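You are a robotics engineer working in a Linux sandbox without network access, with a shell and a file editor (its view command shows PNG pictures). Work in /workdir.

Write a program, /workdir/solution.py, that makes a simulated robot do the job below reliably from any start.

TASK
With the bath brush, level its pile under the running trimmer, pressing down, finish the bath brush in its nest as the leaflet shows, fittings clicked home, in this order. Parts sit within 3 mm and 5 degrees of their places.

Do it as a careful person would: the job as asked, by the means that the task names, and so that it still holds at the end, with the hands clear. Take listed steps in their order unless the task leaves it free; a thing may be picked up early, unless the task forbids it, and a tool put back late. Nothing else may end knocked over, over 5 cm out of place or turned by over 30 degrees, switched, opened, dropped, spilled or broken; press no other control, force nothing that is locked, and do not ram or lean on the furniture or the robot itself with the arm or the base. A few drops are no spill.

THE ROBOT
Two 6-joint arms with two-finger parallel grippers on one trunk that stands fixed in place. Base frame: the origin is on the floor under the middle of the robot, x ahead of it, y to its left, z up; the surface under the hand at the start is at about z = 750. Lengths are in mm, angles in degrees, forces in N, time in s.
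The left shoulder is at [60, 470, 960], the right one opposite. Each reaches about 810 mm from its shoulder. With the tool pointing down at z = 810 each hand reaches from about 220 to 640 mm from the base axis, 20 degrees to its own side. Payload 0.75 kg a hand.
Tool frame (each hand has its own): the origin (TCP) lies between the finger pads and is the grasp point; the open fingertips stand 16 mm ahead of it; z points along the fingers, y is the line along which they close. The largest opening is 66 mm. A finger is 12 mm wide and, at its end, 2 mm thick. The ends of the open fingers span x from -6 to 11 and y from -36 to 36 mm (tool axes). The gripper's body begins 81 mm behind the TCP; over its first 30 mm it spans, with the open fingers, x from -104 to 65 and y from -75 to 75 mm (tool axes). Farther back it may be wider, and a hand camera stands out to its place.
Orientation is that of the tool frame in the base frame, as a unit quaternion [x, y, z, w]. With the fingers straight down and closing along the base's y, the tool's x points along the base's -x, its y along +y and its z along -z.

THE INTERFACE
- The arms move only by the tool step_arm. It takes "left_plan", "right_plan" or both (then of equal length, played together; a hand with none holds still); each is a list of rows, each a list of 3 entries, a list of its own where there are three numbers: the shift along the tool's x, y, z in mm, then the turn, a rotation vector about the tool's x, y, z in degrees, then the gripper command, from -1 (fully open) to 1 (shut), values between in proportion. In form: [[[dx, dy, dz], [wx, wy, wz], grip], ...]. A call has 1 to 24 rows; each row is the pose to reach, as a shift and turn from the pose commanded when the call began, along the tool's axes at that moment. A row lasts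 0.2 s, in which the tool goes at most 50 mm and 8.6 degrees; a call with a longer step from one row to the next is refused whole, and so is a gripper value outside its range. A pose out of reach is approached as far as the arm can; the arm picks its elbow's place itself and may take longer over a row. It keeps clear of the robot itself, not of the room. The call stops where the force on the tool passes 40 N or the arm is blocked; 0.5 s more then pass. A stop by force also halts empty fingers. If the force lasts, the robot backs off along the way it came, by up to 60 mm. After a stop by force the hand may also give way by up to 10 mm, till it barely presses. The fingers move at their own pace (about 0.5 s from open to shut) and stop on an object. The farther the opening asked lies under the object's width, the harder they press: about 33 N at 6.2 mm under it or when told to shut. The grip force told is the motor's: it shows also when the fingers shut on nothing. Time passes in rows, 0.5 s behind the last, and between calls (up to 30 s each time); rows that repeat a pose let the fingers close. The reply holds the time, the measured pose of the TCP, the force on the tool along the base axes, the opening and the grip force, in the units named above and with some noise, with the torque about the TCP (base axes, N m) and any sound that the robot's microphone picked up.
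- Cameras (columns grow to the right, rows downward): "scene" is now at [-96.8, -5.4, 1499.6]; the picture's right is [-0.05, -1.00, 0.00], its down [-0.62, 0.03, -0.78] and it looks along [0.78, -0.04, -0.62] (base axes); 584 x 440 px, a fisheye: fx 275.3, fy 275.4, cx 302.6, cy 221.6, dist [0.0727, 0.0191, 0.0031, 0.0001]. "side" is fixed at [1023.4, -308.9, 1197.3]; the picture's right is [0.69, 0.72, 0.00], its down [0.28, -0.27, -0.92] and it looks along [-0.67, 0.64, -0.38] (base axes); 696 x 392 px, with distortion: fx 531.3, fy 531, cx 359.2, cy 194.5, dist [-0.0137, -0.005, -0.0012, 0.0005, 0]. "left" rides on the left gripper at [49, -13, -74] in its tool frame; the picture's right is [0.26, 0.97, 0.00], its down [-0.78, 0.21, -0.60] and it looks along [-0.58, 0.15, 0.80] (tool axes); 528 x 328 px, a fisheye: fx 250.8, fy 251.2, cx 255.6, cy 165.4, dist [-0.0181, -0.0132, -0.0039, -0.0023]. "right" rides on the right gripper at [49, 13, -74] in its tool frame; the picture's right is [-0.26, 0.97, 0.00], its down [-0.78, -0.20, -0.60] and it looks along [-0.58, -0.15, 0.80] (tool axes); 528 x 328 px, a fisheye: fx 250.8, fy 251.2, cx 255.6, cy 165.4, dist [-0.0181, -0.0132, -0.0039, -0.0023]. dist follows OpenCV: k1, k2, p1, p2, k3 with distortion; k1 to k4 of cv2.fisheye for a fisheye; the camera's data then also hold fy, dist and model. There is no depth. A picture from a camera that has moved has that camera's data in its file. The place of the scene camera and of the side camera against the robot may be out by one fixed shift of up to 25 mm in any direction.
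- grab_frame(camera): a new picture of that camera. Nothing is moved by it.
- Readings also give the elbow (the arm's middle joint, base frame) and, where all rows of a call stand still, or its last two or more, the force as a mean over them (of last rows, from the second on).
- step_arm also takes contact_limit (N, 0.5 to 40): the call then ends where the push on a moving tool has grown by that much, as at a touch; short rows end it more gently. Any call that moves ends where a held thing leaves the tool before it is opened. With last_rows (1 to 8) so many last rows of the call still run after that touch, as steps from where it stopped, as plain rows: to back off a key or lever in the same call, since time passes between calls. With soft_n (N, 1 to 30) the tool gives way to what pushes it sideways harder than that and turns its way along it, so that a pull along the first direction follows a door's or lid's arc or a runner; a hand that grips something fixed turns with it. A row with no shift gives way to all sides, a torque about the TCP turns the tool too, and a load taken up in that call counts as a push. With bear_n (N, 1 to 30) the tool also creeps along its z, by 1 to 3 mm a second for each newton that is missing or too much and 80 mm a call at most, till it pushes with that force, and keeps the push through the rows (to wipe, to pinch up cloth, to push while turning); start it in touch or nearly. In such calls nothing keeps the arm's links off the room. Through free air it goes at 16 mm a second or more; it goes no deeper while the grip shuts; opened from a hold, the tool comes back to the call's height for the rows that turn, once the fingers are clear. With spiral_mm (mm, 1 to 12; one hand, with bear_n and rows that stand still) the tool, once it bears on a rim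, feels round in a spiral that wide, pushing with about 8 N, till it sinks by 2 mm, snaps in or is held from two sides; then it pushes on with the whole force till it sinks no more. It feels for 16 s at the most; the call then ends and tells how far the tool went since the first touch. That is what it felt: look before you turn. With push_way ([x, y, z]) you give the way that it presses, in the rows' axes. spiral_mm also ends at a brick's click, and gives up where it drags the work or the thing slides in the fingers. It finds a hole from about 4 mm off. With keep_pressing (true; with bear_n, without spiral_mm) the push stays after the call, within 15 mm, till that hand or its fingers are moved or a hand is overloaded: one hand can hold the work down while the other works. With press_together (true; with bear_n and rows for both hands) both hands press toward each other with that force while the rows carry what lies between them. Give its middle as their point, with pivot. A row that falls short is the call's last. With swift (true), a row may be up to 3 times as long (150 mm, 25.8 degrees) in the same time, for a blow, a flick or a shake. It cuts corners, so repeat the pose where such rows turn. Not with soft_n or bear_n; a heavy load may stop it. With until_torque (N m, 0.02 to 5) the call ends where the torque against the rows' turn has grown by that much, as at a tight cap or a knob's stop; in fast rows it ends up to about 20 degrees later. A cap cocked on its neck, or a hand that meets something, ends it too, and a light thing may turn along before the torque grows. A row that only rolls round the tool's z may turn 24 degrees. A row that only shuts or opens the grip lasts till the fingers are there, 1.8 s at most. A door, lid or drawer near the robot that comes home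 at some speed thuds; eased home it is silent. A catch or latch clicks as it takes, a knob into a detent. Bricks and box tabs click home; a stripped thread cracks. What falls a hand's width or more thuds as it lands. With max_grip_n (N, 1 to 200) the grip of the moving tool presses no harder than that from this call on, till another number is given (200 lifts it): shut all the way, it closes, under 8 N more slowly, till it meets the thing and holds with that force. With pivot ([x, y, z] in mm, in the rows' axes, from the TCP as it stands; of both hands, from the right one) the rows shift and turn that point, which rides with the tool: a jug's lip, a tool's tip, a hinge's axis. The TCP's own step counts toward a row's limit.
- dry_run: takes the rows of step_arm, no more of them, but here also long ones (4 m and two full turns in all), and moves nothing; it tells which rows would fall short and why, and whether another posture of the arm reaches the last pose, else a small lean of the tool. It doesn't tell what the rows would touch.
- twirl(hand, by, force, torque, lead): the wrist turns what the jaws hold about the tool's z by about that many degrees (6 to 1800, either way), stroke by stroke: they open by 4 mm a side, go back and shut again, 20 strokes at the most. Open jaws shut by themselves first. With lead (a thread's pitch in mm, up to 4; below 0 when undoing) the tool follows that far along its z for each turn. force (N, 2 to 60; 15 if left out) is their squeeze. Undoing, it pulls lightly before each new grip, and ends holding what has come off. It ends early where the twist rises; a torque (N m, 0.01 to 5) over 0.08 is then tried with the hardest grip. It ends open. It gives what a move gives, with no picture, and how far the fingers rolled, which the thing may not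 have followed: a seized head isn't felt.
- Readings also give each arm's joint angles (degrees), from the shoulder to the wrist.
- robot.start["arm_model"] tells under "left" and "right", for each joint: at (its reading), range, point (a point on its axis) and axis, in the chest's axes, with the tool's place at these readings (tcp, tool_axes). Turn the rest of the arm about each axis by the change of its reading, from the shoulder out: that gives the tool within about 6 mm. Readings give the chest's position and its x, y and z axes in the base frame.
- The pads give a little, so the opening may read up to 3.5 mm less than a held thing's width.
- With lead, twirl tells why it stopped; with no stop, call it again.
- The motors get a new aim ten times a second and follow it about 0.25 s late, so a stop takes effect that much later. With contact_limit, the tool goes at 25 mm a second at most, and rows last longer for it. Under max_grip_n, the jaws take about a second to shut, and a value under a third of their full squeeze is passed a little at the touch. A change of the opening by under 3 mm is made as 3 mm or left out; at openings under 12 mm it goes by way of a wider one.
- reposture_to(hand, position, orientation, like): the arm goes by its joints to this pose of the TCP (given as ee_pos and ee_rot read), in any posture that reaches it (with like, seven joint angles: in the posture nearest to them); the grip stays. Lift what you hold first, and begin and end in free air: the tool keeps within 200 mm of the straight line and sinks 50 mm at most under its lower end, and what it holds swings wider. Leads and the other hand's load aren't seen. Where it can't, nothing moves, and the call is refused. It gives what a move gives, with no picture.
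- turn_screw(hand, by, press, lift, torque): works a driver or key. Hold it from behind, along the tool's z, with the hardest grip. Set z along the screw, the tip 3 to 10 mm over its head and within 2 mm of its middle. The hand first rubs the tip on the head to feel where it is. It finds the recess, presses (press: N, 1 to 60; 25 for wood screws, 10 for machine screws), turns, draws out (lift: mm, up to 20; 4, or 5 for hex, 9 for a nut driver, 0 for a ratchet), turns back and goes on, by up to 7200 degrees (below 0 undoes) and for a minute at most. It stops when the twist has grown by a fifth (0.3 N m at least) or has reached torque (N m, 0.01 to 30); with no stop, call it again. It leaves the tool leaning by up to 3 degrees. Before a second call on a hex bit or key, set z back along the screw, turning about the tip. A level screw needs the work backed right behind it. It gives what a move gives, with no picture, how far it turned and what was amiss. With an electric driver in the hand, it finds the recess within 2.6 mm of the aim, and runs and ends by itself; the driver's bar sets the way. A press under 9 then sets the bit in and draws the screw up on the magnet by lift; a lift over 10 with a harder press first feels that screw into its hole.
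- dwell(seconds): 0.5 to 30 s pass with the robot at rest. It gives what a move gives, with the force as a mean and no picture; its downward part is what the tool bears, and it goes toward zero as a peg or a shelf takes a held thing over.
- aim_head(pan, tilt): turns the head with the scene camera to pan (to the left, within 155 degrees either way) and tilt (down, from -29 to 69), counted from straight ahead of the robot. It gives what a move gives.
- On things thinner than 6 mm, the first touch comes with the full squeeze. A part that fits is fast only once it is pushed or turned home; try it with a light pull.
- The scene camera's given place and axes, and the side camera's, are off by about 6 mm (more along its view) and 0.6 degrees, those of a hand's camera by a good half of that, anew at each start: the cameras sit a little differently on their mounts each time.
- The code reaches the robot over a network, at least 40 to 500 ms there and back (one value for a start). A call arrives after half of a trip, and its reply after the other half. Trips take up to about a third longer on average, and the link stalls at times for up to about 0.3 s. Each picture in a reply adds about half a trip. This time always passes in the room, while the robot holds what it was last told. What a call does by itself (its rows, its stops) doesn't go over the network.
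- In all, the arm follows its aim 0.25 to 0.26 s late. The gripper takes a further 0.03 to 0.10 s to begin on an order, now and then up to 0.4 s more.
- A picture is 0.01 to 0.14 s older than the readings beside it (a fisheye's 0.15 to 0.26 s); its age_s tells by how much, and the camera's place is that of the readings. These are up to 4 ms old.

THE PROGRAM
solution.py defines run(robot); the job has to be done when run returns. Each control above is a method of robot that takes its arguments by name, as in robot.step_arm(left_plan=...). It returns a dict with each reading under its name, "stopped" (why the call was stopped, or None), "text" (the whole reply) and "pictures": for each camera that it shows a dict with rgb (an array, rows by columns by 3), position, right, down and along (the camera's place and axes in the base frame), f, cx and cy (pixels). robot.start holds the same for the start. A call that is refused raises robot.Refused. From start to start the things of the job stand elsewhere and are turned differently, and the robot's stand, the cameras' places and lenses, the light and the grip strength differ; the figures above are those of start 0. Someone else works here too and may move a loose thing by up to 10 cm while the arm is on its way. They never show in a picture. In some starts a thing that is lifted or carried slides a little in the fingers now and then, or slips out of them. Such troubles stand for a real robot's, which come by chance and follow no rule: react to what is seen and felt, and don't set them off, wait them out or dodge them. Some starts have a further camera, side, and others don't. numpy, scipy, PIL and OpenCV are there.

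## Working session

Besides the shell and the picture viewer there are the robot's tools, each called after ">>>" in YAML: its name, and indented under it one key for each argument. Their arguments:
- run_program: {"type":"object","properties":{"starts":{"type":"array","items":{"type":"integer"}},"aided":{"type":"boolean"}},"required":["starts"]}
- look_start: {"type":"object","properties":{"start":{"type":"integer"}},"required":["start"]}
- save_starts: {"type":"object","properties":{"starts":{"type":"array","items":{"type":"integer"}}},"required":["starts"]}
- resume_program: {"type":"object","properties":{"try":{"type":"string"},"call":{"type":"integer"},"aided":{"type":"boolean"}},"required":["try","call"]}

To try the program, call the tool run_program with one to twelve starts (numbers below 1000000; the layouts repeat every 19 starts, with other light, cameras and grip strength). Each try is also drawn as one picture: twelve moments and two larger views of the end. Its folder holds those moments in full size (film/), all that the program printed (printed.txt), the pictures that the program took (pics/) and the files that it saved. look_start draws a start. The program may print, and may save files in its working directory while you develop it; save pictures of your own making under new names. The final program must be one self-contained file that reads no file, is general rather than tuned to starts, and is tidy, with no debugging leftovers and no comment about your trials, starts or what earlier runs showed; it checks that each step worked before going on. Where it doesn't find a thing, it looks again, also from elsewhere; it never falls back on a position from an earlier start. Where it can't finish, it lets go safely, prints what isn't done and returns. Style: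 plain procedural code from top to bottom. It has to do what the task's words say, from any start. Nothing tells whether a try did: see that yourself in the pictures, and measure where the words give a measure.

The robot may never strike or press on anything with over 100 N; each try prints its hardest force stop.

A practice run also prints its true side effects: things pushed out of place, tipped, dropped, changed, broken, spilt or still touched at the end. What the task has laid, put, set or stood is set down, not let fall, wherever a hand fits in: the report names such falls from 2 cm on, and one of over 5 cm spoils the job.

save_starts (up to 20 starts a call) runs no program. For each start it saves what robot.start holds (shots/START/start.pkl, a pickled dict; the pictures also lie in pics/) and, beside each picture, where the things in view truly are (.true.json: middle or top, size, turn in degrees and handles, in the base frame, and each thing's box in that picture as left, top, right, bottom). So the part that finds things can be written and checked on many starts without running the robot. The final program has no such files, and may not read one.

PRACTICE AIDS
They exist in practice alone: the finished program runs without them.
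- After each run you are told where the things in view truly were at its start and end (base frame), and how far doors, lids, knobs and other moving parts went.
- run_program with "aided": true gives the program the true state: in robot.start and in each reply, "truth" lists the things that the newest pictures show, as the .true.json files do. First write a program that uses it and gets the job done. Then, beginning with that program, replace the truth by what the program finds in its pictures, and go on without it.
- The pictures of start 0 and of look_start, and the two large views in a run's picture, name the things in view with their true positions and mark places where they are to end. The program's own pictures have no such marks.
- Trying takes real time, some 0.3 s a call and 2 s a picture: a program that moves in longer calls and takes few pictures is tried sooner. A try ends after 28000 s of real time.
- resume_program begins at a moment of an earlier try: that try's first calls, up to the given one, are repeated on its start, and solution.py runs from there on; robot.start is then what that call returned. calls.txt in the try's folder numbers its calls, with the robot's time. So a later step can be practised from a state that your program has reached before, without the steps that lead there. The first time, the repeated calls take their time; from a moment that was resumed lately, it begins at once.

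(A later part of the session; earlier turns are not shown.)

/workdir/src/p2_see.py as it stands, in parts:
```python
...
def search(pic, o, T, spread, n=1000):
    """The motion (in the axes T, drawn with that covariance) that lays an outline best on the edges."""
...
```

```bash
cd /workdir && cat src/p4*.py; cat src/dev.py; cat build.py
```

```text
# ---------------------------------------------------------------- the first look round

REST = np.array([75, -30, 108, 0, 95, 30.0])
HEAD_VIEWS = ((12, 44), (0, 52), (28, 40), (-20, 44))


def wake(robot):
    """Start the filter, draw both arms back, and learn how the hands' cameras see the fingers."""
    S.update(robot=robot, nodes={}, x=np.zeros(0), cov=np.zeros((0, 0)), shown=[], q={}, aim={}, adrift=set(HANDS),
             grip=dict.fromkeys(HANDS, -1.0), lag={h: np.zeros(6) for h in HANDS}, clicked=False,
             reached=-np.inf, rng=np.random.default_rng(0))
    S['taken from'] = {name: ('board', flat(*at)) for name, at in LAID_OUT.items()}
    start = robot.start
    place('scene camera', 'room', camera_pose(start['pictures']['scene']), (14, 14, 14, 0.5, 0.5, 0.5))
    for h in HANDS:
        hand = frame(start[h + '_ee_pos'], Rot.from_quat(start[h + '_ee_rot']).as_matrix()) @ frame(TIPS)
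        place(h + ' shoulder', 'room', flat(60, -470 * SIDE[h], 960), (2, 2, 2, 0.2, 0.2, 0))
        place(h + ' joints', h + ' shoulder', None, (1.3, 1.5, 2.5, 2.8, 2.5, 3))
        place(h + ' flange', h + ' joints', frame(TIPS), (1.2, 1.2, 1.5, 0.3, 0.3, 0))
        place(h, h + ' flange', np.eye(4), (1, 1, 1, 0.25, 0.25, 0.25))
        place(h + ' camera', h, inv(hand) @ camera_pose(start['pictures'][h]), (2.3, 2.3, 4.8, 0.3, 0.3, 0.3))
    note(start)
    for h in HANDS:
        # The joints' errors largely cancel at the fingertips.
        J = (adjoint(inv(world(h))) @ twists(h))[:3]
        S['cov'] -= S['cov'] @ J.T @ inv(J @ S['cov'] @ J.T + 50 * np.eye(3)) @ J @ S['cov']
        see_fingers(h)


def see_fingers(h):
    """The fingers' edges are those that stay while the arm draws back and the background changes."""
    anchor(h)
    pics, path = [picture(h)], [S['q'][h] - (0, 10, 0, 0, 0, 0)]
    for pitch in (65, 5, 35, REST[4]):
        drive(h, path + [np.r_[REST[:4], pitch, REST[5]]])
        pics, path = pics + [picture(h)], []
    lasting = np.mean([np.maximum(nearness(pic, 'any'), nearness(pic, 'grey')) for pic in pics], 0)
    align(dict(pics[0], dark=lasting), h, 3000)
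    if max(min(fit(pic, [h + ' finger -', h + ' finger +'], reach=3).values()) for pic in pics) < 0.3:
        raise Trouble(f'the {h} camera does not show the fingers')
    doubt(h + ' camera', (0.3, 0.3, 0.6, 0, 0, 0))


def rest(h):
    if abs(S['q'][h] - REST).max() > 5:
        travel(h, hand_at(h, REST))


def brushes(pic, level):
    """The poses on a level that would make the blue patches of a picture the brush's handle."""
    return [T @ turn('Z', yaw) @ flat(-95, 0, -12) for T in patches(pic, 'blue', level + 12) for yaw in (0, 180)]


def survey():
    """Find the board, the trimmer and the leaflet with the head's camera."""
    place('board', 'room', np.eye(4))
    for name in ('brush', 'grip'):
        place(name, 'board', flat(*LAID_OUT[name]), (1, 1, 0.1, 0.1, 0.1, 1))
    for pan, tilt in HEAD_VIEWS:
        note(S['robot'].aim_head(pan=pan, tilt=tilt))
        before, pic = belief(), picture('scene')
        boards = [T @ inv(local('brush')) for T in brushes(pic, BOARD_Z)]
        if seek(pic, 'board', boards * 2, (15, 15, 0, 0, 0, 3), 0.72) > 0.5:
            trimmers = [flat(*T[:2, 3] - (0, y), TRIMMER_Z)
                        for T in patches(pic, 'green', TRIMMER_Z + 60) for y in (270, 190)]
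            if seek(pic, 'trimmer', trimmers, (45, 45, 1, 0.1, 0.1, 4), 0.5, n=2000) > 0.42:
                break
        restore(before)
    else:
        raise Trouble('the board or the trimmer is not to be seen')
    x, y = world('board')[:2, 3]
    beside = flat(x - 95, y + 500, BENCH_Z)
    if seek(pic, 'leaflet', [beside] * 2, (25, 30, 0, 0, 0, 5), 0.5) < 0.25:
        place('leaflet', 'room', beside @ flat(y=-20))
    for name in FITTINGS:
        place(name, 'board', flat(*LAID_OUT[name]), (1, 1, 0.1, 0.1, 0.1, 1))
    fit(pic, [name for name in S['shown'] if 'finger' not in name])
    for h in HANDS:
        look(h, 'board')


# ---------------------------------------------------------------- development only
import pickle, time, traceback, base64, zlib, os
from PIL import Image
np.set_printoptions(precision=1, suppress=True, linewidth=220)
D = dict(n=0, log=[], states={}, pics={})
def say(*a): print(f"[{D['n']} {S.get('reply',{}).get('clock',0):.0f}s]", *a)
def extra(r): return ' | '.join(l[:260] for l in r['text'].split('\n') if l and not l.startswith(('left_','right_','chest','head','clock','stops so far')) and 'joints allow' not in l)
class Spy:
    def __init__(s, robot): s.r = robot; s.start = robot.start; s.Refused = robot.Refused
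    def __getattr__(s, k):
        def call(**kw):
            D['states'][D['n']] = zlib.compress(pickle.dumps({a: ({x: y for x, y in b.items() if x != 'pictures'} if a == 'reply' else b) for a, b in S.items() if a != 'robot'}), 1)
            r = getattr(s.r, k)(**kw); D['n'] += 1
            D['log'].append((D['n'], k, kw, {a: b for a, b in r.items() if a != 'pictures'}))
            if k == 'grab_frame': D['pics'][D['n']] = r['pictures'][kw['camera']]
            elif extra(r): say('   TEXT', extra(r))
            if 'truth' in r: D['truth'] = r['truth']
            return r
        return call
def overlay(pic, tag=''):
    o = outline(pic, S['shown']); off, w = edges(pic, o, 2); k = 2
    im = cv2.resize(np.ascontiguousarray(pic['rgb']), None, fx=k, fy=k, interpolation=cv2.INTER_CUBIC)
    for i, p in enumerate(o['uv']):
        cv2.circle(im, tuple(np.round(((p + .5) * k - .5) * 8).astype(int)), 7, (0, 255, 0) if abs(off[i]) < 1.3 and w[i] > .3 else (255, 0, 255), -1, cv2.LINE_AA, 3)
    Image.fromarray(im).save(f"fit{D['n']:03d}{tag}.jpg", quality=88)
_look = look
def look(h, *a, **k):
    global picture
    keep = picture
    def picture(c): D['pic'] = keep(c); return D['pic']
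    try: r = _look(h, *a, **k)
    finally: picture = keep
    overlay(D['pic']); say('look', h[0], ' '.join(f"{k[0] + k[-1]}{v:.2f}" for k, v in r.items() if v > 0), ('held %s' % gap(between(held(h), h) @ turn('Y', 180))) if held(h) else '')
    return r
def tip(h): return world(h)[:3, 3]
def Fr(h): return np.array(S['reply'][h + '_ft_force']).round().astype(int)
_drive = drive
def drive(h, path, speed=1.0, push=(0, 0, 0), **k):
    r = _drive(h, path, speed, push, **k); q = np.atleast_2d(path)[-1]
    D['log'].append((D['n'], 'drive', h, q, S['q'][h].copy(), S['aim'][h].copy(), push if any(push) else None))
    say('drive', h[0], tip(h).round().astype(int), 'miss', tip(h) - hand_at(h, q)[:3, 3], 'F', Fr(h), 'w', width(h), 'q', S['q'][h].round().astype(int), *(['push', np.array(push)] if any(push) else []))
    return r
_jaws = jaws
def jaws(h, *a, **k):
    p = tip(h); _jaws(h, *a, **k); say('jaws', a, k, width(h), S['reply'][h + '_finger_force'], 'moved', tip(h) - p)
def where(name):
    if name in SEATS and name != 'brush': return offset(name, *SEATS[name][:2])
    return gap(between('trimmer', name)) if world(name)[2, 3] > 950 else offset(name, 'board', NEST)
def wrap(fn, info):
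    f = globals()[fn]
    def g(*a, **k):
        try: r = f(*a, **k)
        except Trouble as e: say('>', fn, 'RAISED', repr(e)); raise
        say('>', fn, *info(r, *a, **k)); return r
    globals()[fn] = g
TN = {'brush': 'bath brush', 'grip': 'wooden grip', 'rivet': 'brass rivet', 'pad': 'red thumb pad', 'eyelet': 'steel eyelet', 'loop': 'white hanging loop', 'board': 'work board'}
MID = {'brush': (77, 0, 23), 'grip': (0, 0, 5.5), 'rivet': (0, 0, 13.8), 'pad': (0, 0, 9.7), 'eyelet': (0, 0, 11.2), 'loop': (0, 0, 17.7), 'board': (0, 0, -4)}
def true(name):
    c = put(world(name), MID[kind(name)]); L = [t for t in D.get('truth', []) if t['name'] == TN[kind(name)]]
    if not L: return ''
    t = min(L, key=lambda t: norm(t['centre'] - c))
    return f"TRUE {np.array(t['centre']).astype(int)} yaw {t.get('yaw')} tilt {t.get('tilt')} est-true {c - t['centre']}"
wrap('take', lambda r, h, name, *a, **k: (h, name, 'in hand', gap(between(name, h) @ turn('Y', 180)), 'w', width(h), true(name)))
wrap('aim', lambda r, h, *a, **k: (held(h), where(held(h)), true(held(h))))
wrap('carry', lambda r, h, *a, **k: (held(h), 'in hand', gap(between(held(h), h) @ turn('Y', 180)), true(held(h))))
for fn in ('sink', 'drop_in', 'rock_in'): wrap(fn, lambda r, h, *a: (held(h), *a[3:], 'in by', round(SEATS[held(h)][2] - where(held(h))[2], 1), where(held(h)), Fr(h), true(held(h))))
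wrap('click_home', lambda r, h: (S['clicked'], between('brush', h)[:3, 3], Fr(h)))
wrap('pile_top', lambda r: (r,))
wrap('find', lambda r, name: (name, holder(name), gap(local(name)), true(name)))
wrap('put_back', lambda r, h: (h,))
def true_head():
    L = {t['name']: t for t in D.get('truth', [])}
    if 'sanding drum' in L: D['drum'] = L['sanding drum']
    if 'drum' not in D or 'bath brush' not in L: return ''
    B = L['bath brush']; p = put(flat(*B['centre'], B['yaw']), (-77, 0, -23))
    return f"TRUE {put(inv(flat(*D['drum']['centre'][:2], 990, 1.7)), p).round()} s{181.7 - B['yaw']:.0f} t{B.get('tilt')}"
wrap('slide', lambda r, a, b, G, f, *s: (r, b[:2, 3].round(), round(180 - heading(b[:, 0])), where('brush')[:3], round(180 - heading(between('trimmer', 'brush')[:, 0])), Fr('left'), width('left'), true_head()))
wrap('stroke', lambda r, *a: (round(r, 1), true_head()))
wrap('shove', lambda r, p: (where('brush'), true_head()))
wrap('push_home', lambda r, h, name: (name, S['clicked'], where(name), true(name)))
wrap('lay_grip', lambda r: (where('grip'), true('grip')))
wrap('let_go', lambda r, h, *a: (D['last'], where(D['last']), true(D['last'])))
_let_go = let_go
def let_go(h, *a): D['last'] = held(h); return _let_go(h, *a)
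wrap('fit_part', lambda r, name: (name, 'clicked', S['clicked'], where(name), true(name), where('brush')[[0, 1, 5]]))
wrap('lay_in_nest', lambda r: (where('brush'), true('brush')))
wrap('set_down', lambda r, *a, **k: (where('brush'), true('brush')))
wrap('sliding_grasp', lambda r, st, p, s: (p[-1], round(r[0]), r[1][0, 3], round(180 - lean(r[1])), r[2]))
wrap('carrying_grasp', lambda r, s: (r[0][0, 3], round(180 - lean(r[0])), gap(r[1])[[0, 1, 5]].round(), joints_for('left', world('board') @ r[1] @ r[0]).round()[2:5]))
wrap('choose', lambda r, name, goal: (name, r[0], 'tilt', round(180 - lean(r[1])), joints_for(r[0], world(name) @ r[1]).round(), joints_for(r[0], goal @ r[2]).round()))
_watch = watch
def watch(h, *a, **k):
    _watch(h, *a, **k)
    if held(h) != 'brush' and norm(where(held(h))[:2]) < 9: say('  at', where(held(h)), true(held(h))[:40])
_seek = seek
def seek(pic, name, *a, **k):
    r = _seek(pic, name, *a, **k); say('seek', name, round(r, 2), gap(world(name)) if name in S['nodes'] else None)
    if name in S['nodes']: overlay(pic)
    return r
_run = globals().get('run')
def run(robot):
    robot = Spy(robot); D['truth'] = robot.start.get('truth', [])
    try:
        if 'STATE' in globals():
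            S.update(pickle.loads(zlib.decompress(base64.b64decode(STATE))), robot=robot); D['n'] = CALL
        (globals().get('trial') or _run)(robot)
        say('END')
    except Exception: print(traceback.format_exc())
    pickle.dump({k: D[k] for k in ('log', 'states', 'pics')}, open('dev.pkl', 'wb'))
    print(' ' * 3000)
"""build.py [final | trial.py | -] [try call]"""
import sys,glob,pickle,base64
a=sys.argv[1:]
s=''.join(open(f).read() for f in sorted(glob.glob('/workdir/src/p[0-9]*.py')))
if a[:1]==['final']: s=s.rstrip()+'\n'
else:
    s+='\n'+open('/workdir/src/dev.py').read()
    if a and a[0]!='-': s+=open(a[0]).read()
    if len(a)>2: s+=f"\nCALL={a[2]}\nSTATE={base64.b64encode(pickle.load(open(f'/workdir/runs/{a[1]}/dev.pkl','rb'))['states'][int(a[2])])!r}\n"
compile(s,'solution.py','exec'); open('/workdir/solution.py','w').write(s)
```

```bash
cd /workdir && cat src/p1*.py
```

```text
"""Level the pile of a bath brush under the trimmer, then finish the brush in its nest.

Wire models of the things are fitted to the edges in the pictures. One Kalman filter holds
their poses together with the errors of the arms and cameras. The arms are moved by their
joints, with sag, friction and the wanted push added to each command.
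Lengths are in mm, angles in degrees and forces in N; a pose is a 4 x 4 matrix.
"""
import cv2
import numpy as np
from numpy.linalg import inv, norm
from scipy.spatial import ConvexHull
from scipy.spatial.transform import Rotation as Rot

RAD = np.pi / 180
HANDS = ('left', 'right')
SIDE = {'left': -1.0, 'right': 1.0}
BENCH_Z, BOARD_Z, TRIMMER_Z = 750.0, 766.0, 990.0
S = {}  # all that is known during a run


class Trouble(Exception):
    """A step cannot be done."""


class Lost(Trouble):
    """A part is not where it should be."""


# ---------------------------------------------------------------- poses

def frame(p=(0, 0, 0), R=np.eye(3)):
    p = np.asarray(p, float)
    T = np.zeros(np.broadcast_shapes(p.shape[:-1], R.shape[:-2]) + (4, 4))
    T[..., :3, :3], T[..., :3, 3], T[..., 3, 3] = R, p, 1
    return T


def turn(axes, *angles):
    angles = np.stack(np.broadcast_arrays(*angles), -1).astype(float)
    R = Rot.from_euler(axes, angles.reshape(-1, len(axes)), degrees=True).as_matrix()
    return frame(R=R.reshape(angles.shape[:-1] + (3, 3)))


def flat(x=0.0, y=0.0, z=0.0, yaw=0.0):
    return frame(np.stack(np.broadcast_arrays(x, y, z), -1)) @ turn('Z', yaw)


def up(dz):
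    return flat(z=dz)


def nudge(d):
    return frame(d[:3], Rot.from_rotvec(d[3:] * RAD).as_matrix())


def gap(T):
    return np.r_[T[:3, 3], Rot.from_matrix(T[:3, :3]).as_rotvec() / RAD]


def put(T, P):
    return np.asarray(P, float) @ T[:3, :3].T + T[:3, 3]


def heading(v):
    return np.arctan2(v[1], v[0]) / RAD


def lean(T):
    return np.arccos(np.clip(T[..., 2, 2], -1, 1)) / RAD


def grid(*values):
    return [a.ravel() for a in np.meshgrid(*values)]


def lacking(*amounts):
    return (np.maximum(amounts, 0) ** 2).sum(0)


def adjoint(T):
    """Takes a small motion in the axes of T to the axes that T is given in."""
    A = np.zeros((6, 6))
    A[:3, :3] = A[3:, 3:] = T[:3, :3]
    A[:3, 3:] = np.cross(T[:3, 3], T[:3, :3].T).T * RAD
    return A


# ---------------------------------------------------------------- shapes

def ring(r, z, x=0.0, y=0.0, n=32):
    a = np.arange(n) * 2 * np.pi / n
    return np.c_[x + r * np.cos(a), y + r * np.sin(a), np.full(n, float(z))]


def rect(x0, x1, y0, y1, z):
    return np.array([[x0, y0, z], [x1, y0, z], [x1, y1, z], [x0, y1, z]], float)


def solid(tone, *points):
    """A convex body. Its outline is sought in that tone; with no tone it only hides others."""
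    v = np.vstack(points).astype(float)
    hull = ConvexHull(v)
    edges, faces = [], []
    for f, (corners, neighbours) in enumerate(zip(hull.simplices, hull.neighbors)):
        for k, g in enumerate(neighbours):
            if g > f and hull.equations[f, :3] @ hull.equations[g, :3] < 0.99999:
                edges.append(np.delete(corners, k))
                faces.append(hull.equations[[f, g]])
    planes = np.unique(hull.equations.round(4), axis=0)
    return dict(tone=tone, v=v, e=np.array(edges), faces=np.array(faces), planes=planes)


def box(tone, x0, x1, y0, y1, z0, z1):
    return solid(tone, rect(x0, x1, y0, y1, z0), rect(x0, x1, y0, y1, z1))


def post(tone, r, z0, z1, x=0.0, y=0.0, n=32):
    return solid(tone, ring(r, z0, x, y, n), ring(r, z1, x, y, n))


def mark(tone, v, closed=True):
    """A line or the rim of a hole on a face."""
    i = np.arange(len(v) if closed else len(v) - 1)
    return dict(tone=tone, v=v, e=np.c_[i, (i + 1) % len(v)])


def finger(side):
    """A finger, from the middle of its tip's inner edge."""
    tip = [[5.05, 0, 0], [-5.05, 0, 0], [5.05, 1, 0], [-5.05, 1, 0],
           [8.12, 1.62, -15], [8.12, 7.32, -15], [-10.27, 1.39, -15], [-10.27, 5.2, -15]]
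    blade = [[8.5, 1.2, -14.6], [8.5, 7.7, -14.6], [-10.7, 1, -14.6], [-10.7, 5.6, -14.6],
             [15.5, 5.5, -50.8], [15.5, 22.4, -50.8], [-28.7, 6.3, -67.8], [-28.7, 20, -67.8]]
    knuckle = [ring(8.6, y, 14.7, -66.8, 12)[:, [0, 2, 1]] for y in (5, 26)]
    knuckle.append([[13.7, 4, -47], [13.7, 20, -47], [-10, 4, -52], [-30.4, 5, -66], [-30.4, 26, -66]])
    mirror = np.array([1, side, 1])
    return [solid('dark', mirror * tip), solid(None, mirror * blade), solid(None, mirror * np.vstack(knuckle)),
            box(None, -21, 17, 5 * side, 26 * side, -97, -67)]


NEST = flat(-165.1, -54.8)
PINS = put(NEST, [(x, side * y, 0) for x, y in ((-33.8, 33.7), (33.8, 33.7), (165.6, 22.6)) for side in (-1, 1)])
HANDLE_END, HANDLE_TOP = 195.5, 18.0
PAD_X, GRIP_X, RIVET_PITCH, EYELET_X = 64.0, 124.3, 27.5, 181.6
TABLE = np.array([[-231.8, -107, 0], [-245.8, 35.5, 0], [-135.6, 132.2, 0], [146, 133.7, 0], [143, -83, 0]])
TOMMY_BAR = np.array([[-169, 127, 57], [-180, 192, 57], [-131, 192, 57], [-131, 127, 57]])
CARD = np.array([[0, -208, 4], [0, 208, 4], [151, 208, 264], [151, -208, 264]])

# Where the parts are first looked for, in the axes of the board.
LAID_OUT = {'brush': (-164.5, 52.4), 'grip': (144.8, -54.8), 'rivet 1': (95, 15), 'rivet 2': (145, 15),
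            'rivet 3': (195, 15), 'pad': (95, 70), 'eyelet': (145, 70), 'loop': (195, 70)}
FITTINGS = list(LAID_OUT)[2:]

# What the things look like. The origin of a loose part is the middle of its foot (the brush:
# of its head), that of the board lies in its top, that of the trimmer on its table under the drum.
LOOKS = {
    'finger -': finger(-1),
    'finger +': finger(1),
    'board': [box('wood', -229, 229, -109, 109, -16, 0), box('dark', 74.7, 214.5, -4.8, 89.9, 0, 8),
              mark('line', put(NEST, ring(41.7, 0.4, n=64))),
              mark('line', put(NEST, rect(38, 194.6, -16.7, 16.7, 0.4)), closed=False)]
             + [post('grey', 3.6, 0, 7, x, y) for x, y, _ in PINS]
             + [mark('dark', ring(r, 8, *LAID_OUT[name])) for name, r in zip(FITTINGS, (3, 3, 3, 3.8, 5.5))],
    'brush': [box('blue', 38, 195.1, -16.7, 16.7, 0, HANDLE_TOP), post('blue', 41.6, 0, 18),
              solid(None, ring(38, 16), ring(47, 46)),
              mark('dark', ring(3.8, HANDLE_TOP, PAD_X)), mark('dark', ring(5.45, HANDLE_TOP, EYELET_X))]
             + [mark('dark', ring(3.0, HANDLE_TOP, GRIP_X + k * RIVET_PITCH)) for k in (-1, 0, 1)],
    'grip': [box('brown', -41.6, 41.6, -12, 12, 0, 11)]
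            + [mark('dark', ring(3.25, 11, k * RIVET_PITCH)) for k in (-1, 0, 1)],
    'rivet': [post('brass', 5.7, 22.8, 27.6), post('brass', 2.75, 0, 22.8), mark('brass', ring(5.7, 27.6))],
    'pad': [post('red', 9.7, 11.7, 19.5), post('red', 3.5, 0, 11.7)],
    'eyelet': [post('any', 9, 17.3, 22.4), post('steel', 5.3, 0, 17.3),
               mark('dark', ring(3.1, 22.4)), mark('grey', ring(9.05, 22.4))],
    'loop': [solid('light', *[ring(8.8 + 2.2 * np.cos(a), 2.2 * np.sin(a), 0, 24.5)[:, [0, 2, 1]]
                              for a in np.linspace(-np.pi / 2, np.pi / 2, 7)]),
             post('light', 5.85, 14, 16), post('light', 3, 0, 14)],
    'trimmer': [solid('any', TABLE, TABLE - (0, 0, 5)),
                solid('dark', *[ring(20, y, 0, 54)[:, [0, 2, 1]] for y in (-66, 66)]),
                box('dark', -34, 25, -84, 84, 76, 104.5), box('light', -65.8, 23, -105, 88, 104.5, 111.7),
                box('any', -131.7, 130, 126.2, 203, 27.8, 85), post('red', 10.6, -185, 146.5, -109.5, 177.3),
                box('green', -128.8, 130, 145.5, 212.5, 146.5, 167.7), post('green', 36, -186, -6, -28.7, 4),
                post('green', 90, 20.7, 153, -12.4, 318.3), post('dark', 84.6, -120, 20.7, -12.4, 318.3),
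                solid('green', *[ring(r, z, 9.3, 177.8) for r, z in ((62, 237), (66, 243), (62, 249))]),
                solid('dark', *[ring(15.3, x, 13.6, 218)[:, [2, 0, 1]] for x in (159, 167)]),
                post(None, 44, -240, -56, -285, 132.5)],
    'leaflet': [solid('light', CARD, CARD + (2, 0, -1))],
}

# What the arms have to keep clear of. The stacks of brushes stand at the trimmer's foot.
BULK = {
    'room': [box(None, -900, 2000, -2000, 2000, 0, BENCH_Z), box(None, -400, 175, -700, 700, 0, 836),
             box(None, -200, -20, -90, 90, 0, 1600)]
            + [post(None, 85, 0, 1000, 60, y, 8) for y in (-470, 470)],
    'board': [box(None, -230, 230, -110, 110, -40, 0), box(None, 75, 215, -5, 90, -20, 8)]
             + [post(None, 4, -20, 7, x, y, 8) for x, y, _ in PINS],
    'leaflet': [solid(None, CARD + (0, 0, 4), CARD + (3, 0, 4), CARD * (1.15, 1, 0))],
    'trimmer': [solid(None, TABLE, TABLE - (0, 0, 12)), box(None, -66, 30, -110, 130, 80, 115),
                box(None, -131, 130, 126, 205, 28, 250), solid(None, TOMMY_BAR, TOMMY_BAR + (0, 0, 10)),
                post(None, 13, -240, 28, -105, 176, 8), post(None, 98, -240, 160, -12, 318, 8),
                post(None, 48, -240, -56, -285, 132.5, 8), post(None, 48, -240, -104, -289, 318, 8),
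                post(None, 48, -240, -194, -335, 8, 8), box(None, -235, 200, -420, 420, -240, -150)],
    'brush': [post(None, 48, 0, 46, n=8), box(None, 0, 196, -17, 17, 0, HANDLE_TOP)],
    'grip': [box(None, -42, 42, -12, 12, 0, 11)],
    'rivet': [post(None, 6, 0, 28, n=8)],
    'pad': [post(None, 10, 0, 20, n=8)],
    'eyelet': [post(None, 9, 0, 23, n=8)],
    'loop': [box(None, -11, 11, -5, 5, 0, 36)],
}


def kind(name):
    return name[-8:] if 'finger' in name else name.split()[0]
```

```bash
cd /workdir && cat pr.sh; ls -d runs/061*; grep -n "> rock_in\|> drop_in\|> sink\|  at \|RAISED\|Trying\|Stopped\|> fit_part\|> find\|> put_back" runs/061_start293/printed.txt | cut -c1-210 | sed -n 1,60p
```

```text
# pr.sh run from to [grep]
awk -v a=$2 -v b=$3 '{n=substr($1,2)+0} n>=a&&n<=b' runs/$1/printed.txt | grep -E "${4:-.}" | sed -E 's/ +/ /g; s/\[ /[/g; s/ \]/]/g' | cut -c1-${5:-170}
runs/061_start287
runs/061_start289
runs/061_start290
runs/061_start293
runs/061_start294
runs/061_start297
runs/061_start298
runs/061_start299
runs/061_start300
runs/061_start301
runs/061_start302
runs/061_start303
302:[228 413s]   at [ 0.9  3.5 14.7  0.1  0.1 -0. ] TRUE [300  84 803] yaw -88.0 tilt 1 est-
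306:[230 415s]   at [0.6 0.1 5.9 0.5 0.  0. ] TRUE [297  84 795] yaw -88.0 tilt 1 est-
310:[233 422s]   at [-0.5  0.3  0.3  0.8  0.8  0.3] TRUE [297  85 789] yaw -87.0 tilt 0 est-
330:[248 449s]   at [-2.2  0.4 37.2 -0.4  1.7 -0. ] TRUE [295 114 823] yaw -102.0 tilt 3 est
334:[250 452s]   at [-0.4  0.3 26.9 -0.4  0.  -0. ] TRUE [296 112 813] yaw -102.0 tilt 2 est
337:[251 455s] > drop_in rivet 1 in by 3.7 [-0.1  0.3 19.1 -0.1  0.1 -0.3] [ 2 -1  3] TRUE [296 113 805] yaw -102.0 tilt 2 est-true [2.3 0.8 0.4]
339:[252 455s]   at [-2.1  0.2 19.  -0.5  2.2 -0.1] TRUE [296 113 805] yaw -102.0 tilt 2 est
340:[255 460s] > sink rivet 1 in by 20.5 [ 0.7 -0.4  2.3 -0.  -0.  -0.5] [-1  0  4] TRUE [296 112 788] yaw -103.0 tilt 3 est-true [2.4 1.1 0.6]
342:[256 460s]   at [-0.9 -0.5  2.5  0.1  0.2 -0.4] TRUE [296 112 788] yaw -103.0 tilt 3 est
356:[266 476s] > fit_part rivet 1 clicked True [-1.1 -0.1  1.2 -0.9 -0.  -0.4] TRUE [295 110 786] yaw -103.0 tilt 0 est-true [3.1 4.  1.4] [-1.2 -0.7  0.1]
371:[278 497s]   at [ 1.1 -0.9 36.  -0.3 -0.1 -0.2] TRUE [294  81 822] yaw -58.0 tilt 3 est-
375:[280 500s]   at [ 0.7  2.8 26.6  0.   0.7  0.1] TRUE [298  82 813] yaw -57.0 tilt 3 est-
378:[282 502s]   at [ 1.4  0.2 26.  -0.3 -0.4  0.1] TRUE [296  82 812] yaw -57.0 tilt 3 est-
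381:[283 505s] > drop_in rivet 2 in by 0.8 [-0.6  1.1 22.   0.1  0.2 -0.1] [-4 -8  6] TRUE [296  82 808] yaw -58.0 tilt 3 est-true [ 3.4  3.2 -0.3]
383:[284 505s]   at [-0.3  0.7 21.8  0.2  2.  -0.1] TRUE [296  82 808] yaw -58.0 tilt 3 est-
386:[286 508s]   at [ 1.1  0.3 35.3  0.4  1.7 -0. ] TRUE [295  81 821] yaw -58.0 tilt 3 est-
389:[288 513s]   at [-1.1  2.1 29.1  4.9 18.6 -1. ] TRUE [297  78 814] yaw -57.0 tilt 19 est
390:[289 519s] > rock_in rivet 2 [0. 0. 1. 0.] in by 6.8 [ 4.1  0.6 16.  -0.4 -1.  -0.4] [-3 -9  5] TRUE [297  80 802] yaw -56.0 tilt 18 est-true [ 2.9  0.3 -0.6]
392:[290 519s]   at [ 5.1 -0.8 15.6  0.9  1.  -0.8] TRUE [297  80 802] yaw -56.0 tilt 16 est
395:[292 522s]   at [-0.7  1.2 36.6  5.7 10.7 -0.7] TRUE [296  79 824] yaw -57.0 tilt 8 est-
396:[292 522s] > aim RAISED Trouble('the right arm cannot reach')
397:[292 522s] > drop_in RAISED Trouble('the right arm cannot reach')
398:[292 522s] > fit_part RAISED Trouble('the right arm cannot reach')
399:Trying again: the right arm cannot reach
402:[294 526s]   at [ 3.3  1.4 55.6  5.8  7.5 -0.3] TRUE [295  76 842] yaw -58.0 tilt 6 est-
403:[294 526s] > carry RAISED Trouble('the right arm cannot reach')
404:[294 526s] > fit_part RAISED Trouble('the right arm cannot reach')
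405:Trying again: the right arm cannot reach
408:[296 529s]   at [ 6.2  0.8 73.7  3.9  5.9 -0.5] TRUE [294  74 860] yaw -58.0 tilt 5 est-
409:[296 529s] > carry RAISED Trouble('the right arm cannot reach')
410:[296 529s] > fit_part RAISED Trouble('the right arm cannot reach')
411:Trying again: the right arm cannot reach
423:[305 544s] > drop_in rivet 2 in by -3.6 [ 4.7 -1.8 26.4  0.7  1.4  0.1] [ 4 10  9] TRUE [295  74 813] yaw -56.0 tilt 12 est-true [ 3.3  5.3 -1.2]
429:[310 552s]   at [ 2.2  3.1 33.8 19.3 -6.4 -0.1] TRUE [296  84 819] yaw -60.0 tilt 23 est
430:[311 558s] > rock_in rivet 2 [0. 1. 0. 0.] in by -5.8 [-6.5 -3.5 28.6  0.2  1.   0.7] [ 0  5 13] TRUE [297  87 817] yaw -57.0 tilt 30 est-true [-0.6  5.3 -2.9]
432:[312 558s]   at [-3.8 -4.2 29.9 -0.8 -4.9  1.4] TRUE [297  87 817] yaw -57.0 tilt 30 est
435:[314 560s]   at [  1.4  -4.3  36.5   0.1 -13.1   1.2] TRUE [296  85 824] yaw -56.0 tilt 29 est
438:[316 564s]   at [ 1.5  1.9 26.8  0.7  2.  -0.8] TRUE [302  82 814] yaw -60.0 tilt 22 est
441:[318 567s]   at [ 1.9  1.5 26.   0.1  1.2 -0.5] TRUE [302  81 813] yaw -59.0 tilt 22 est
444:[319 570s] > drop_in rivet 2 in by -2.7 [-1.2  2.4 25.5  0.2  0.3 -0. ] [-3 -6  9] TRUE [302  83 812] yaw -58.0 tilt 23 est-true [ 0.5  4.8 -0.3]
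446:[320 570s]   at [ 0.3  2.1 24.5 -0.3  1.9  0.3] TRUE [302  83 812] yaw -57.0 tilt 23 est
449:[322 573s]   at [ 2.1  3.6 36.1 -0.4 -0.4 -0. ] TRUE [302  82 824] yaw -57.0 tilt 23 est
452:[324 577s]   at [  1.7   0.4  28.4 -20.    4.6  -0.2] TRUE [304  82 814] yaw -54.0 tilt 7 est-
453:[325 583s] > rock_in rivet 2 [1. 1. 0. 0.] in by -1.2 [ 0.4  8.6 24.   0.6  0.2 -0.7] [ 4  2 10] TRUE [305  83 813] yaw -55.0 tilt 15 est-true [ 2.9  4.6 -2.2]
459:[330 589s]   at [ 1.   6.7 31.1 -0.   0.  -0.5] TRUE [302  82 818] yaw -55.0 tilt 4 est-
462:[332 591s]   at [ 0.6  6.8 30.8 -0.4 -1.3  0.1] TRUE [302  82 818] yaw -54.0 tilt 5 est-
465:[333 595s] > drop_in rivet 2 in by -7.4 [-5.9  9.3 30.2  0.8  1.7 -0.8] [ 3  3 10] TRUE [303  85 818] yaw -51.0 tilt 15 est-true [ 4.4  7.4 -1.2]
467:[334 595s]   at [-1.9  8.4 28.8  0.2 -5.   0.4] TRUE [303  85 818] yaw -51.0 tilt 15 est
470:[336 597s]   at [ 1.   7.3 34.3 -1.7 -8.7  2.9] TRUE [302  83 823] yaw -50.0 tilt 17 est
473:[338 601s]   at [  3.7  -1.3  27.3  -7.6 -20.4   2.3] TRUE [295  84 815] yaw -49.0 tilt 27 est
474:[339 607s] > rock_in rivet 2 [1. 1. 0. 1.] in by -1.6 [-2.2  1.6 24.4  0.1 -1.4  1.7] [-2 -1  9] TRUE [295  81 812] yaw -47.0 tilt 23 est-true [ 5.4  8.6 -1.7]
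476:[340 607s]   at [-1.8  0.2 25.3 -0.4 -1.2  2.7] TRUE [295  81 812] yaw -47.0 tilt 23 est
479:[342 611s]   at [ 1.6 -1.6 33.8 -2.3 -6.1  6.4] TRUE [293  80 821] yaw -46.0 tilt 25 est
480:[342 611s] > aim RAISED Trouble('the right arm cannot reach')
481:[342 611s] > drop_in RAISED Trouble('the right arm cannot reach')
482:[342 611s] > fit_part RAISED Trouble('the right arm cannot reach')
483:Stopped: the right arm cannot reach. Not done: click the rivet 2 home; click the rivet 3 home; click the pad home; click the eyelet home; click the loop home; leave the brush straight in its nest
488:[346 625s] > put_back right
```

```bash
cd /workdir && n=$(grep -n "> choose eyelet" runs/061_start303/printed.txt | head -1 | cut -d: -f1); sed -n "$n,\$p" runs/061_start303/printed.txt | grep -v "look" | cut -c1-170 | sed -n 1,50p
```

```text
[355 525s] > choose eyelet left tilt 16 [48. 55. 53. -2. 59.  2.] [ 45.  25. 111.  14.  34. -44.]
[356 531s] drive l [471   8 828] miss [-1.   1.  -0.7] F [-9 11  1] w 40.0 q [48 51 52 -2 64  2]
[358 533s] drive l [471   8 786] miss [-1.4  0.6 -1.2] F [-2  2  3] w 40.0 q [48 54 53 -1 59  1]
[360 534s] drive l [472   7 783] miss [ 0.4 -0.2 -0.4] F [-9 11  2] w 40.0 q [48 55 53 -2 59  2]
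[361 536s] jaws (0,) {} 16.6 32.4 moved [ 0.4 -0.3  0. ]
[362 536s] > take left eyelet in hand [  1.1   0.2  16.6   1.8 -14.9  14.9] w 16.6 TRUE [469  13 778] yaw -90.0 tilt 0 est-true [ 3.2 -4.9 -0.4]
[363 538s] drive l [473   6 806] miss [ 0.2 -1.1  1.2] F [ 4 -4 -4] w 16.6 q [48 53 52 -1 62  2]
[365 543s] drive l [347 138 814] miss [-0.6 -0.2 -0.4] F [ 5 -7 -3] w 16.6 q [ 45  21 109  11  40 -41]
[366 543s]   at [-0.5 -0.6 30.9  0.   0.9  0.2] TRUE [343 144 809] yaw -120.0 tilt 1 est
[366 543s] > carry eyelet in hand [  1.2   0.2  16.5   1.8 -15.9  14.9] TRUE [343 144 809] yaw -120.0 tilt 1 est-true [ 3.9 -4.2 -0.2]
[367 547s] drive l [349 133 806] miss [ 0.3 -0.7  0.2] F [-3  5  1] w 16.6 q [ 50  32  91  -3  64 -26]
[368 547s]   at [-1.7 -0.6 24.2 -5.1 18.5  0. ] TRUE [344 142 802] yaw -122.0 tilt 20 es
[369 553s] > rock_in eyelet [0. 0. 0. 1.] in by 0.6 [ 3.8 -1.4 16.7  0.1 -0.4 -0.3] [ 1 -3 11] TRUE [342 141 795] yaw -121.0 tilt 1 est-true [ 4.1 -5.1 -0.5]
[370 553s]   at [ 0.6 -1.9 16.9 -0.8  1.  -0.5] TRUE [342 141 795] yaw -121.0 tilt 1 est
[371 555s] drive l [345 135 814] miss [-1.  -0.4 -0.6] F [ 0  1 -5] w 16.6 q [ 46  22 108  13  40 -42]
[372 555s]   at [ 0.5 -2.6 30.4 -0.7  0.7 -0.4] TRUE [341 141 809] yaw -121.0 tilt 1 est
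[373 559s] drive l [351 135 807] miss [-1.3 -2.2  0.7] F [-6  4  1] w 16.6 q [ 37  30  99  31  58 -57]
[374 559s]   at [  2.2  -2.9  24.8 -19.5  -5.7   0.4] TRUE [344 140 803] yaw -118.0 tilt 21 es
[375 565s] > rock_in eyelet [0. 1. 0. 1.] in by 0.9 [-1.9  2.2 16.4  0.2 -0.   0. ] [ 2  1 11] TRUE [345 144 795] yaw -121.0 tilt 1 est-true [ 4.6 -4.8 -0.5]
[376 565s]   at [-0.7  1.  16.6 -0.7  2.1 -0.4] TRUE [345 144 795] yaw -121.0 tilt 1 est
[377 568s] drive l [350 138 814] miss [-0.2 -0.1 -0.4] F [ 0  0 -6] w 16.6 q [ 45  21 109  13  39 -43]
[378 568s]   at [-0.9  0.7 30.6 -0.3  1.4 -0.4] TRUE [345 145 809] yaw -121.0 tilt 2 est
[379 573s] drive l [345 138 806] miss [ 0.6  0.7 -0.2] F [ 1 -1  4] w 16.6 q [ 55  19 119 -33  24   2]
[380 573s]   at [-1.8  1.5 23.8 19.   5.6 -0.3] TRUE [342 145 801] yaw -119.0 tilt 20 es
[381 579s] > rock_in eyelet [1. 1. 0. 1.] in by 0.6 [ 1.5 -0.5 16.7 -0.1 -0.1 -0.3] [-7  4 10] TRUE [343 144 795] yaw -121.0 tilt 2 est-true [ 4.9 -5.8 -0.3]
[382 579s]   at [-0.2 -0.1 16.5 -1.   1.6 -0.1] TRUE [343 144 795] yaw -121.0 tilt 2 est
[384 581s]   at [ 0.8  1.  15.9 -1.4  4.2  0.3] TRUE [345 142 795] yaw -120.0 tilt 5 est
[386 586s]   at [ 0.7  1.7 15.2 -1.1  9.4  0.5] TRUE [346 142 794] yaw -121.0 tilt 11 es
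[388 591s]   at [ 1.3  4.  16.2  0.6  0.3  0.4] TRUE [347 142 795] yaw -121.0 tilt 1 est
[388 591s] > sink eyelet in by 1.1 [ 1.3  4.  16.2  0.6  0.3  0.4] [ 4 -3  2] TRUE [347 142 795] yaw -121.0 tilt 1 est-true [ 4.6 -3.6 -0.6]
[389 594s] drive l [349 134 814] miss [-2.4 -1.8 -1.4] F [ 0 -1 -5] w 16.6 q [ 39  19 122  65  26 -97]
[390 594s]   at [ 2.5  1.8 30.   0.2  0.5  0.1] TRUE [345 141 809] yaw -121.0 tilt 1 est
[391 600s] drive l [349 132 806] miss [-0.7 -0.1 -0.4] F [-4  5  0] w 16.6 q [ 45  23 108  15  39 -44]
[392 600s]   at [-1.9 -1.3 23.9 -5.7 19.8 -0.3] TRUE [343 141 802] yaw -123.0 tilt 21 es
[393 606s] > rock_in eyelet [1. 1. 0. 2.] in by 0.9 [ 3.2 -3.  16.4 -0.4  0.5 -1.3] [-2 -2  7] TRUE [340 142 795] yaw -122.0 tilt 1 est-true [ 4.8 -5.6 -0.4]
[394 606s]   at [ 0.5 -2.8 16.1 -0.1 -0.1 -1.2] TRUE [340 142 795] yaw -122.0 tilt 1 est
[395 610s] drive l [345 135 816] miss [-0.1 -0.6  0.2] F [ 0  0 -6] w 16.6 q [  39   18  123   67   27 -100]
[396 610s]   at [ 0.5 -2.6 31.4  0.2  0.4 -1. ] TRUE [341 141 811] yaw -122.0 tilt 1 est
[397 613s] drive l [353 136 809] miss [-0.5 -0.8  1.1] F [-6  3  3] w 16.6 q [ 31  27 113  62  48 -88]
[398 613s]   at [  1.2  -1.3  25.7 -20.   -4.8  -0.1] TRUE [346 142 804] yaw -119.0 tilt 22 es
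[399 619s] > rock_in eyelet [1. 2. 0. 2.] in by 0.7 [-2.   3.3 16.6  0.   0.4 -0.1] [ 0  3 10] TRUE [347 145 795] yaw -122.0 tilt 1 est-true [ 3.9 -4.5 -0.1]
[400 619s]   at [-1.5  3.  16.3  0.5 -0.4  0. ] TRUE [347 145 795] yaw -122.0 tilt 1 est
[401 622s] drive l [351 137 816] miss [-0.7 -0.3  0.5] F [ 0  0 -5] w 16.6 q [  38   18  123   68   27 -101]
[402 622s]   at [-1.2  2.3 32.   0.2 -0.2 -0.2] TRUE [346 145 811] yaw -122.0 tilt 1 est
[403 629s] drive l [349 133 807] miss [0.  0.5 0.3] F [-4  5  1] w 16.6 q [ 45  23 108  16  40 -45]
[404 629s]   at [-2.9 -1.5 24.3 -5.9 19.8 -0.2] TRUE [344 142 803] yaw -123.0 tilt 21 es
[405 634s] > rock_in eyelet [1. 2. 0. 3.] in by 0.8 [ 1.9 -4.1 16.5 -0.1  0.2 -1.4] [-2 -2  9] TRUE [340 141 795] yaw -123.0 tilt 1 est-true [ 4.3 -4.6 -0.1]
[406 634s]   at [ 1.1 -3.6 16.3  0.2 -0.4 -1.3] TRUE [340 141 795] yaw -123.0 tilt 1 est
[407 638s] drive l [345 134 816] miss [-0.2 -0.5  0.8] F [ 0  0 -5] w 16.6 q [  39   18  123   69   27 -102]
[408 638s]   at [ 0.8 -3.8 32.   0.3  0.4 -0.8] TRUE [340 141 811] yaw -123.0 tilt 1 est
```

```bash
cd /workdir && cat ins.py | head -30; for r in 059 060 061; do python ins.py $r; done 2>&1 | cut -c1-150
```

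```text
import sys,glob,re
for r in sorted(glob.glob(f'runs/{sys.argv[1]}*')):
    out=[];cur=None
    for l in open(r+'/printed.txt'):
        m=re.search(r'> (drop_in|rock_in|sink) (\w+(?: \d)?) .*?in by (-?[\d.]+)',l)
        if m:
            if m[2]!=cur: cur=m[2]; out.append('| '+cur[0]+cur[-1])
            out.append(f'{m[1][0]}{float(m[3]):.0f}')
        m=re.search(r'> lay_grip \[(.*?)\] TRUE \[(.*?)\].*tilt (\S+)',l)
        if m: out.append(f'G est{m[1].split()[2]} z{m[2].split()[2]} t{m[3]}')
        m=re.search(r'> push_home (\w+(?: \d)?) (True|False)',l)
        if m: out.append('P' if m[2]=='True' else 'p')
    print(r[-3:],' '.join(out))
253 
266 G est0.6 z789 t0 | r1 d4 s22 P | r2 d4 s20 P | r3 d4 s20 P | pd d2 s10 P | et r1 r6 s14 P
267 G est-0.4 z789 t0 | r1 r6 s20 P | r2 r10 s20 p P | r3 r9 s21 p P | pd r5 s10 P | et r0 r1 r1 s14 P | lp r7 s11
268 G est-0.1 z789 t0 | r1 d1 r7 s20 P | r2 d6 s21 P | r3 d1 s20 P | pd d2 r13 s12 p p p p | et r7 s15 P | lp d-1 r6 s12
269 G est0.9 z791 t2 | r1 r5 s21 P | r2 r2 d2 r2 d3 s20 P | r3 r10 s20 P | pd r4 s9 P | et r10 s15 P | lp r8 s12
271 G est0.7 z791 t2 | r1 r8 s12 d-0 r10 s12 d2 r8
272 G est0.7 z789 t0 | r1 d4 s20 P | r2 d4 s20 P | r3 d4 s21 P | pd d1 s9 P | et r6 s15 P | lp d3 s12
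273 G est-0.5 z789 t0 | r1 r10 s20 P | r2 r9 s19 P | r3 r1 d4 s20 P | pd r9 s9 p P | et r5 s15 P | lp r6 s12
275 G est0.8 z789 t0 | r1 r2 d4 s20 P | r2 r5 s20 P | r3 r4 s20 P | pd r2 d1 r1 d1 r1 d1 r1 d1
276 G est0.6 z789 t0 | r1 d9 s20 P | r2 d6 s20 P | r3 d-0 r9 s20 P | pd d7 s12 p p p P | et r6 s15 P | lp d-1 s10
277 G est0.9 z791 t2 | r1 r6 s14 d4 s14 r6
281 
283 G est0.2 z789 t0 | r1 r7 s18 P | r2 r9 s20 P | r3 r12 s19 P | pd r2 d3 s10 P
287 G est-0.4 z789 t0 | r1 d4 s19 P | r2 d9 s21 P | r3 d1 r9 s19 P | pd d6 s10 P | et r6 s16 P | lp r7 s13
289 G est-1.2 z789 t0 | r1 d4 s20 P | r2 d4 s20 P | r3 d5 s21 P | pd d4 s10 P | et r2 r7 s14 P | lp r8 s11
290 G est-0.1 z789 t0 | r1 d4 s21 P | r2 d5 s19 P | r3 d4 s20 P | pd d4 s10 P | et r6 s16 P | lp r5 s12
293 G est0.2 z789 t0 | r1 d4 s20 P | r2 d1 r7 d-4 r-6 d-3 r-1 d-7 r-2
294 G est0.2 z789 t0 | r1 d2 s20 P | r2 d4 s20 P | r3 d4 s20 P | pd d4 s11 P | et r6 s14 P | lp r9 s12
297 G est-0.4 z789 t0 | r1 d5 s21 P | r2 d1 s21 P | r3 d4 s20 P | pd d4 s9 P | et r6 s14 P | lp r4 s12
298 G est-0. z789 t0 | r1 d4 s21 P | r2 d4 s20 P | r3 d4 s20 P | pd d4 s11 P | et r5 s15 P | lp r10 s11
299 
300 G est0.4 z789 t0 | r1 d5 s20 P | r2 d4 s20 P | r3 d5 s21 P | pd d2 s9 P | et r7 s15 P | lp r6 s12
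301 G est0.6 z789 t0 | r1 d4 s19 P | r2 d3 s19 P | r3 d3 s20 P | pd d4 s8 P | et r1 r6 s14 P | lp r8 s10
302 G est0.2 z789 t0 | r1 d4 s21 P | r2 d4 s19 P | r3 d5 s19 P | pd d5 s11 P | et r7 s16 P | lp r7 s11
303 G est0.5 z789 t0 | r1 d4 s20 P | r2 d2 s20 P | r3 d4 s20 P | pd d4 s10 P | et r1 r1 r1 s1 r1 r1 r1 r5 s14 P | lp r10 s11
```

```bash
cd /workdir && cat > rs.py <<'E'
import sys,glob,re,numpy as np
rows=[]
for r in sorted(sum([glob.glob(f'runs/{a}*') for a in sys.argv[1:]],[])):
    L=open(r+'/printed.txt').read().split('\n'); at=None;q=None
    for i,l in enumerate(L):
        m=re.search(r'  at \[(.*?)\]',l)
        if m: at=np.array(m[1].split(),float)
        m=re.search(r'drive . .* q \[(.*?)\]',l)
        if m: q=np.array(m[1].split(),float)
        m=re.search(r'> rock_in (\w+)(?: \d)? \[(.*?)\] in by (-?[\d.]+)',l)
        if m and at is not None and np.hypot(at[3],at[4])>12:
            w=np.array([at[4],-at[3]]); w/=np.linalg.norm(w)
            rows.append((m[1],float(m[3])>3,at[:2]@w+1.2,at[:2]@(-w[1],w[0]),q[4]))
for n in ('eyelet','rivet','loop','pad'):
    R=[r for r in rows if r[0]==n]
    for name,f in (('cross',lambda r:abs(r[3])),('along',lambda r:r[2])):
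        print(n,name,[(lo,sum(r[1] for r in R if lo<=f(r)<hi),sum(1 for r in R if lo<=f(r)<hi)) for lo,hi in (((0,.7),(.7,1.4),(1.4,9)) if name=='cross' else ((-9,-1),(-1,0),(0,1),(1,9)))])
E
python rs.py 058 059 060 061
```

```text
eyelet cross [(0, 4, 10), (0.7, 6, 11), (1.4, 6, 7)]
eyelet along [(-9, 10, 17), (-1, 5, 9), (0, 1, 2), (1, 0, 0)]
rivet cross [(0, 6, 9), (0.7, 6, 9), (1.4, 9, 10)]
rivet along [(-9, 12, 17), (-1, 6, 7), (0, 3, 3), (1, 0, 1)]
loop cross [(0, 8, 8), (0.7, 4, 4), (1.4, 2, 2)]
loop along [(-9, 10, 10), (-1, 2, 2), (0, 1, 1), (1, 1, 1)]
pad cross [(0, 0, 2), (0.7, 2, 3), (1.4, 2, 4)]
pad along [(-9, 3, 6), (-1, 1, 2), (0, 0, 1), (1, 0, 0)]
```

```bash
cd /workdir && ls runs/061_start299 | grep -v "^fit" ; ls runs/061_start299/film; ls runs/061_start299/fit* | tail -8; grep -v "look\|slide\|drive" runs/061_start299/printed.txt | tail -32 | cut -c1-200 | sed -E 's/ +/ /g'; grep -l "has left the fingers" runs/*/printed.txt
```

```text
calls.txt
dev.pkl
film
film.png
pics
printed.txt
solution.py
00_0s.png
01_25s.png
02_43s.png
03_69s.png
04_88s.png
05_114s.png
06_142s.png
07_179s.png
08_212s.png
09_269s.png
10_319s.png
11_383s.png
runs/061_start299/fit183.jpg
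runs/061_start299/fit190.jpg
runs/061_start299/fit193.jpg
runs/061_start299/fit196.jpg
runs/061_start299/fit198.jpg
runs/061_start299/fit200.jpg
runs/061_start299/fit204.jpg
runs/061_start299/fit208.jpg
[173 306s] > let_go brush [-159.7 -36.2 0. 0. 0. 143.2] TRUE [ 662 59 1013] yaw 145.0 tilt 0 est-true [-9. 1.6 -1.8]
[173 306s] > shove [-159.7 -36.2 0. 0. 0. 143.2] TRUE [-161. -37. 0.] s37 t0
[173 306s] > carrying_grasp 134.0 38 [ 10. 72. -176.] [103. 63. 27.]
[180 316s] jaws (0,) {} 33.7 28.1 moved [ 0.6 -0.2 0.4]
[181 316s] > take left brush in hand [133.9 -0.2 7.3 58.3 -0.2 170.1] w 33.7 TRUE [ 662 59 1013] yaw 145.0 tilt 0 est-true [-9.5 1.5 -1.7]
[184 318s] TEXT heard: thud | stopped in row 6 (left hand): the held thing left the tool; the commanded pose is now the measured one
[184 321s] > carry RAISED Trouble('the left arm was stopped on its way')
[184 321s] > lay_in_nest RAISED Trouble('the left arm was stopped on its way')
Trying again: the left arm was stopped on its way
[185 323s] jaws (50,) {} 49.9 0.0 moved [-0.3 -1.1 6.1]
[185 323s] > put_back left
[190 333s] seek brush 0.15 [ 577.9 -92.2 1044. -4.5 8.4 123.7]
[193 341s] seek brush 0.19 [715.3 20. 987.3 -0.2 1. 149.9]
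[196 348s] seek brush 0.19 [294.2 126.8 761.2 0.5 -0.3 -88.3]
[198 352s] seek brush 0.46 [ 621.2 -132.8 750. 0.1 0. 125.9]
[200 356s] seek brush 0.55 [ 617.3 -126.5 747.1 4.8 3.2 127.6]
[200 356s] > find brush board [ 104. 257.5 -18.9 -1.3 -6. -144. ] TRUE [572 -65 788] yaw 127.0 tilt 20 est-true [ 0.2 -0.2 -14.8]
[200 356s] > choose RAISED Trouble('the brush is out of reach')
[200 356s] > lay_in_nest RAISED Trouble('the brush is out of reach')
Trying again: the brush is out of reach
[204 366s] seek brush 0.46 [ 631.6 -134.2 748.2 8.7 7.4 129.4]
[204 366s] > find brush board [ 112.1 271.6 -17.8 -1.2 -11.9 -141.6] TRUE [572 -65 788] yaw 127.0 tilt 20 est-true [ 14.3 -8.9 -12. ]
[204 366s] > choose RAISED Trouble('the brush is out of reach')
[204 366s] > lay_in_nest RAISED Trouble('the brush is out of reach')
Trying again: the brush is out of reach
[208 377s] seek brush 0.78 [ 602.6 -131. 762.1 12.9 20.4 126.3]
[208 377s] > find brush board [ 108.2 242.5 -3.9 5.3 -25.1 -142.2] TRUE [572 -65 788] yaw 127.0 tilt 20 est-true [-9.7 -0.9 -1.5]
[208 377s] > choose RAISED Trouble('the brush is out of reach')
[208 377s] > lay_in_nest RAISED Trouble('the brush is out of reach')
Stopped: the brush is out of reach. Not done: lay the brush in its nest; lay the grip in its bed; click the rivet 1 home; click the rivet 2 home; click the rivet 3 home; click the pad home; click the 
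[210 383s] END
 
```

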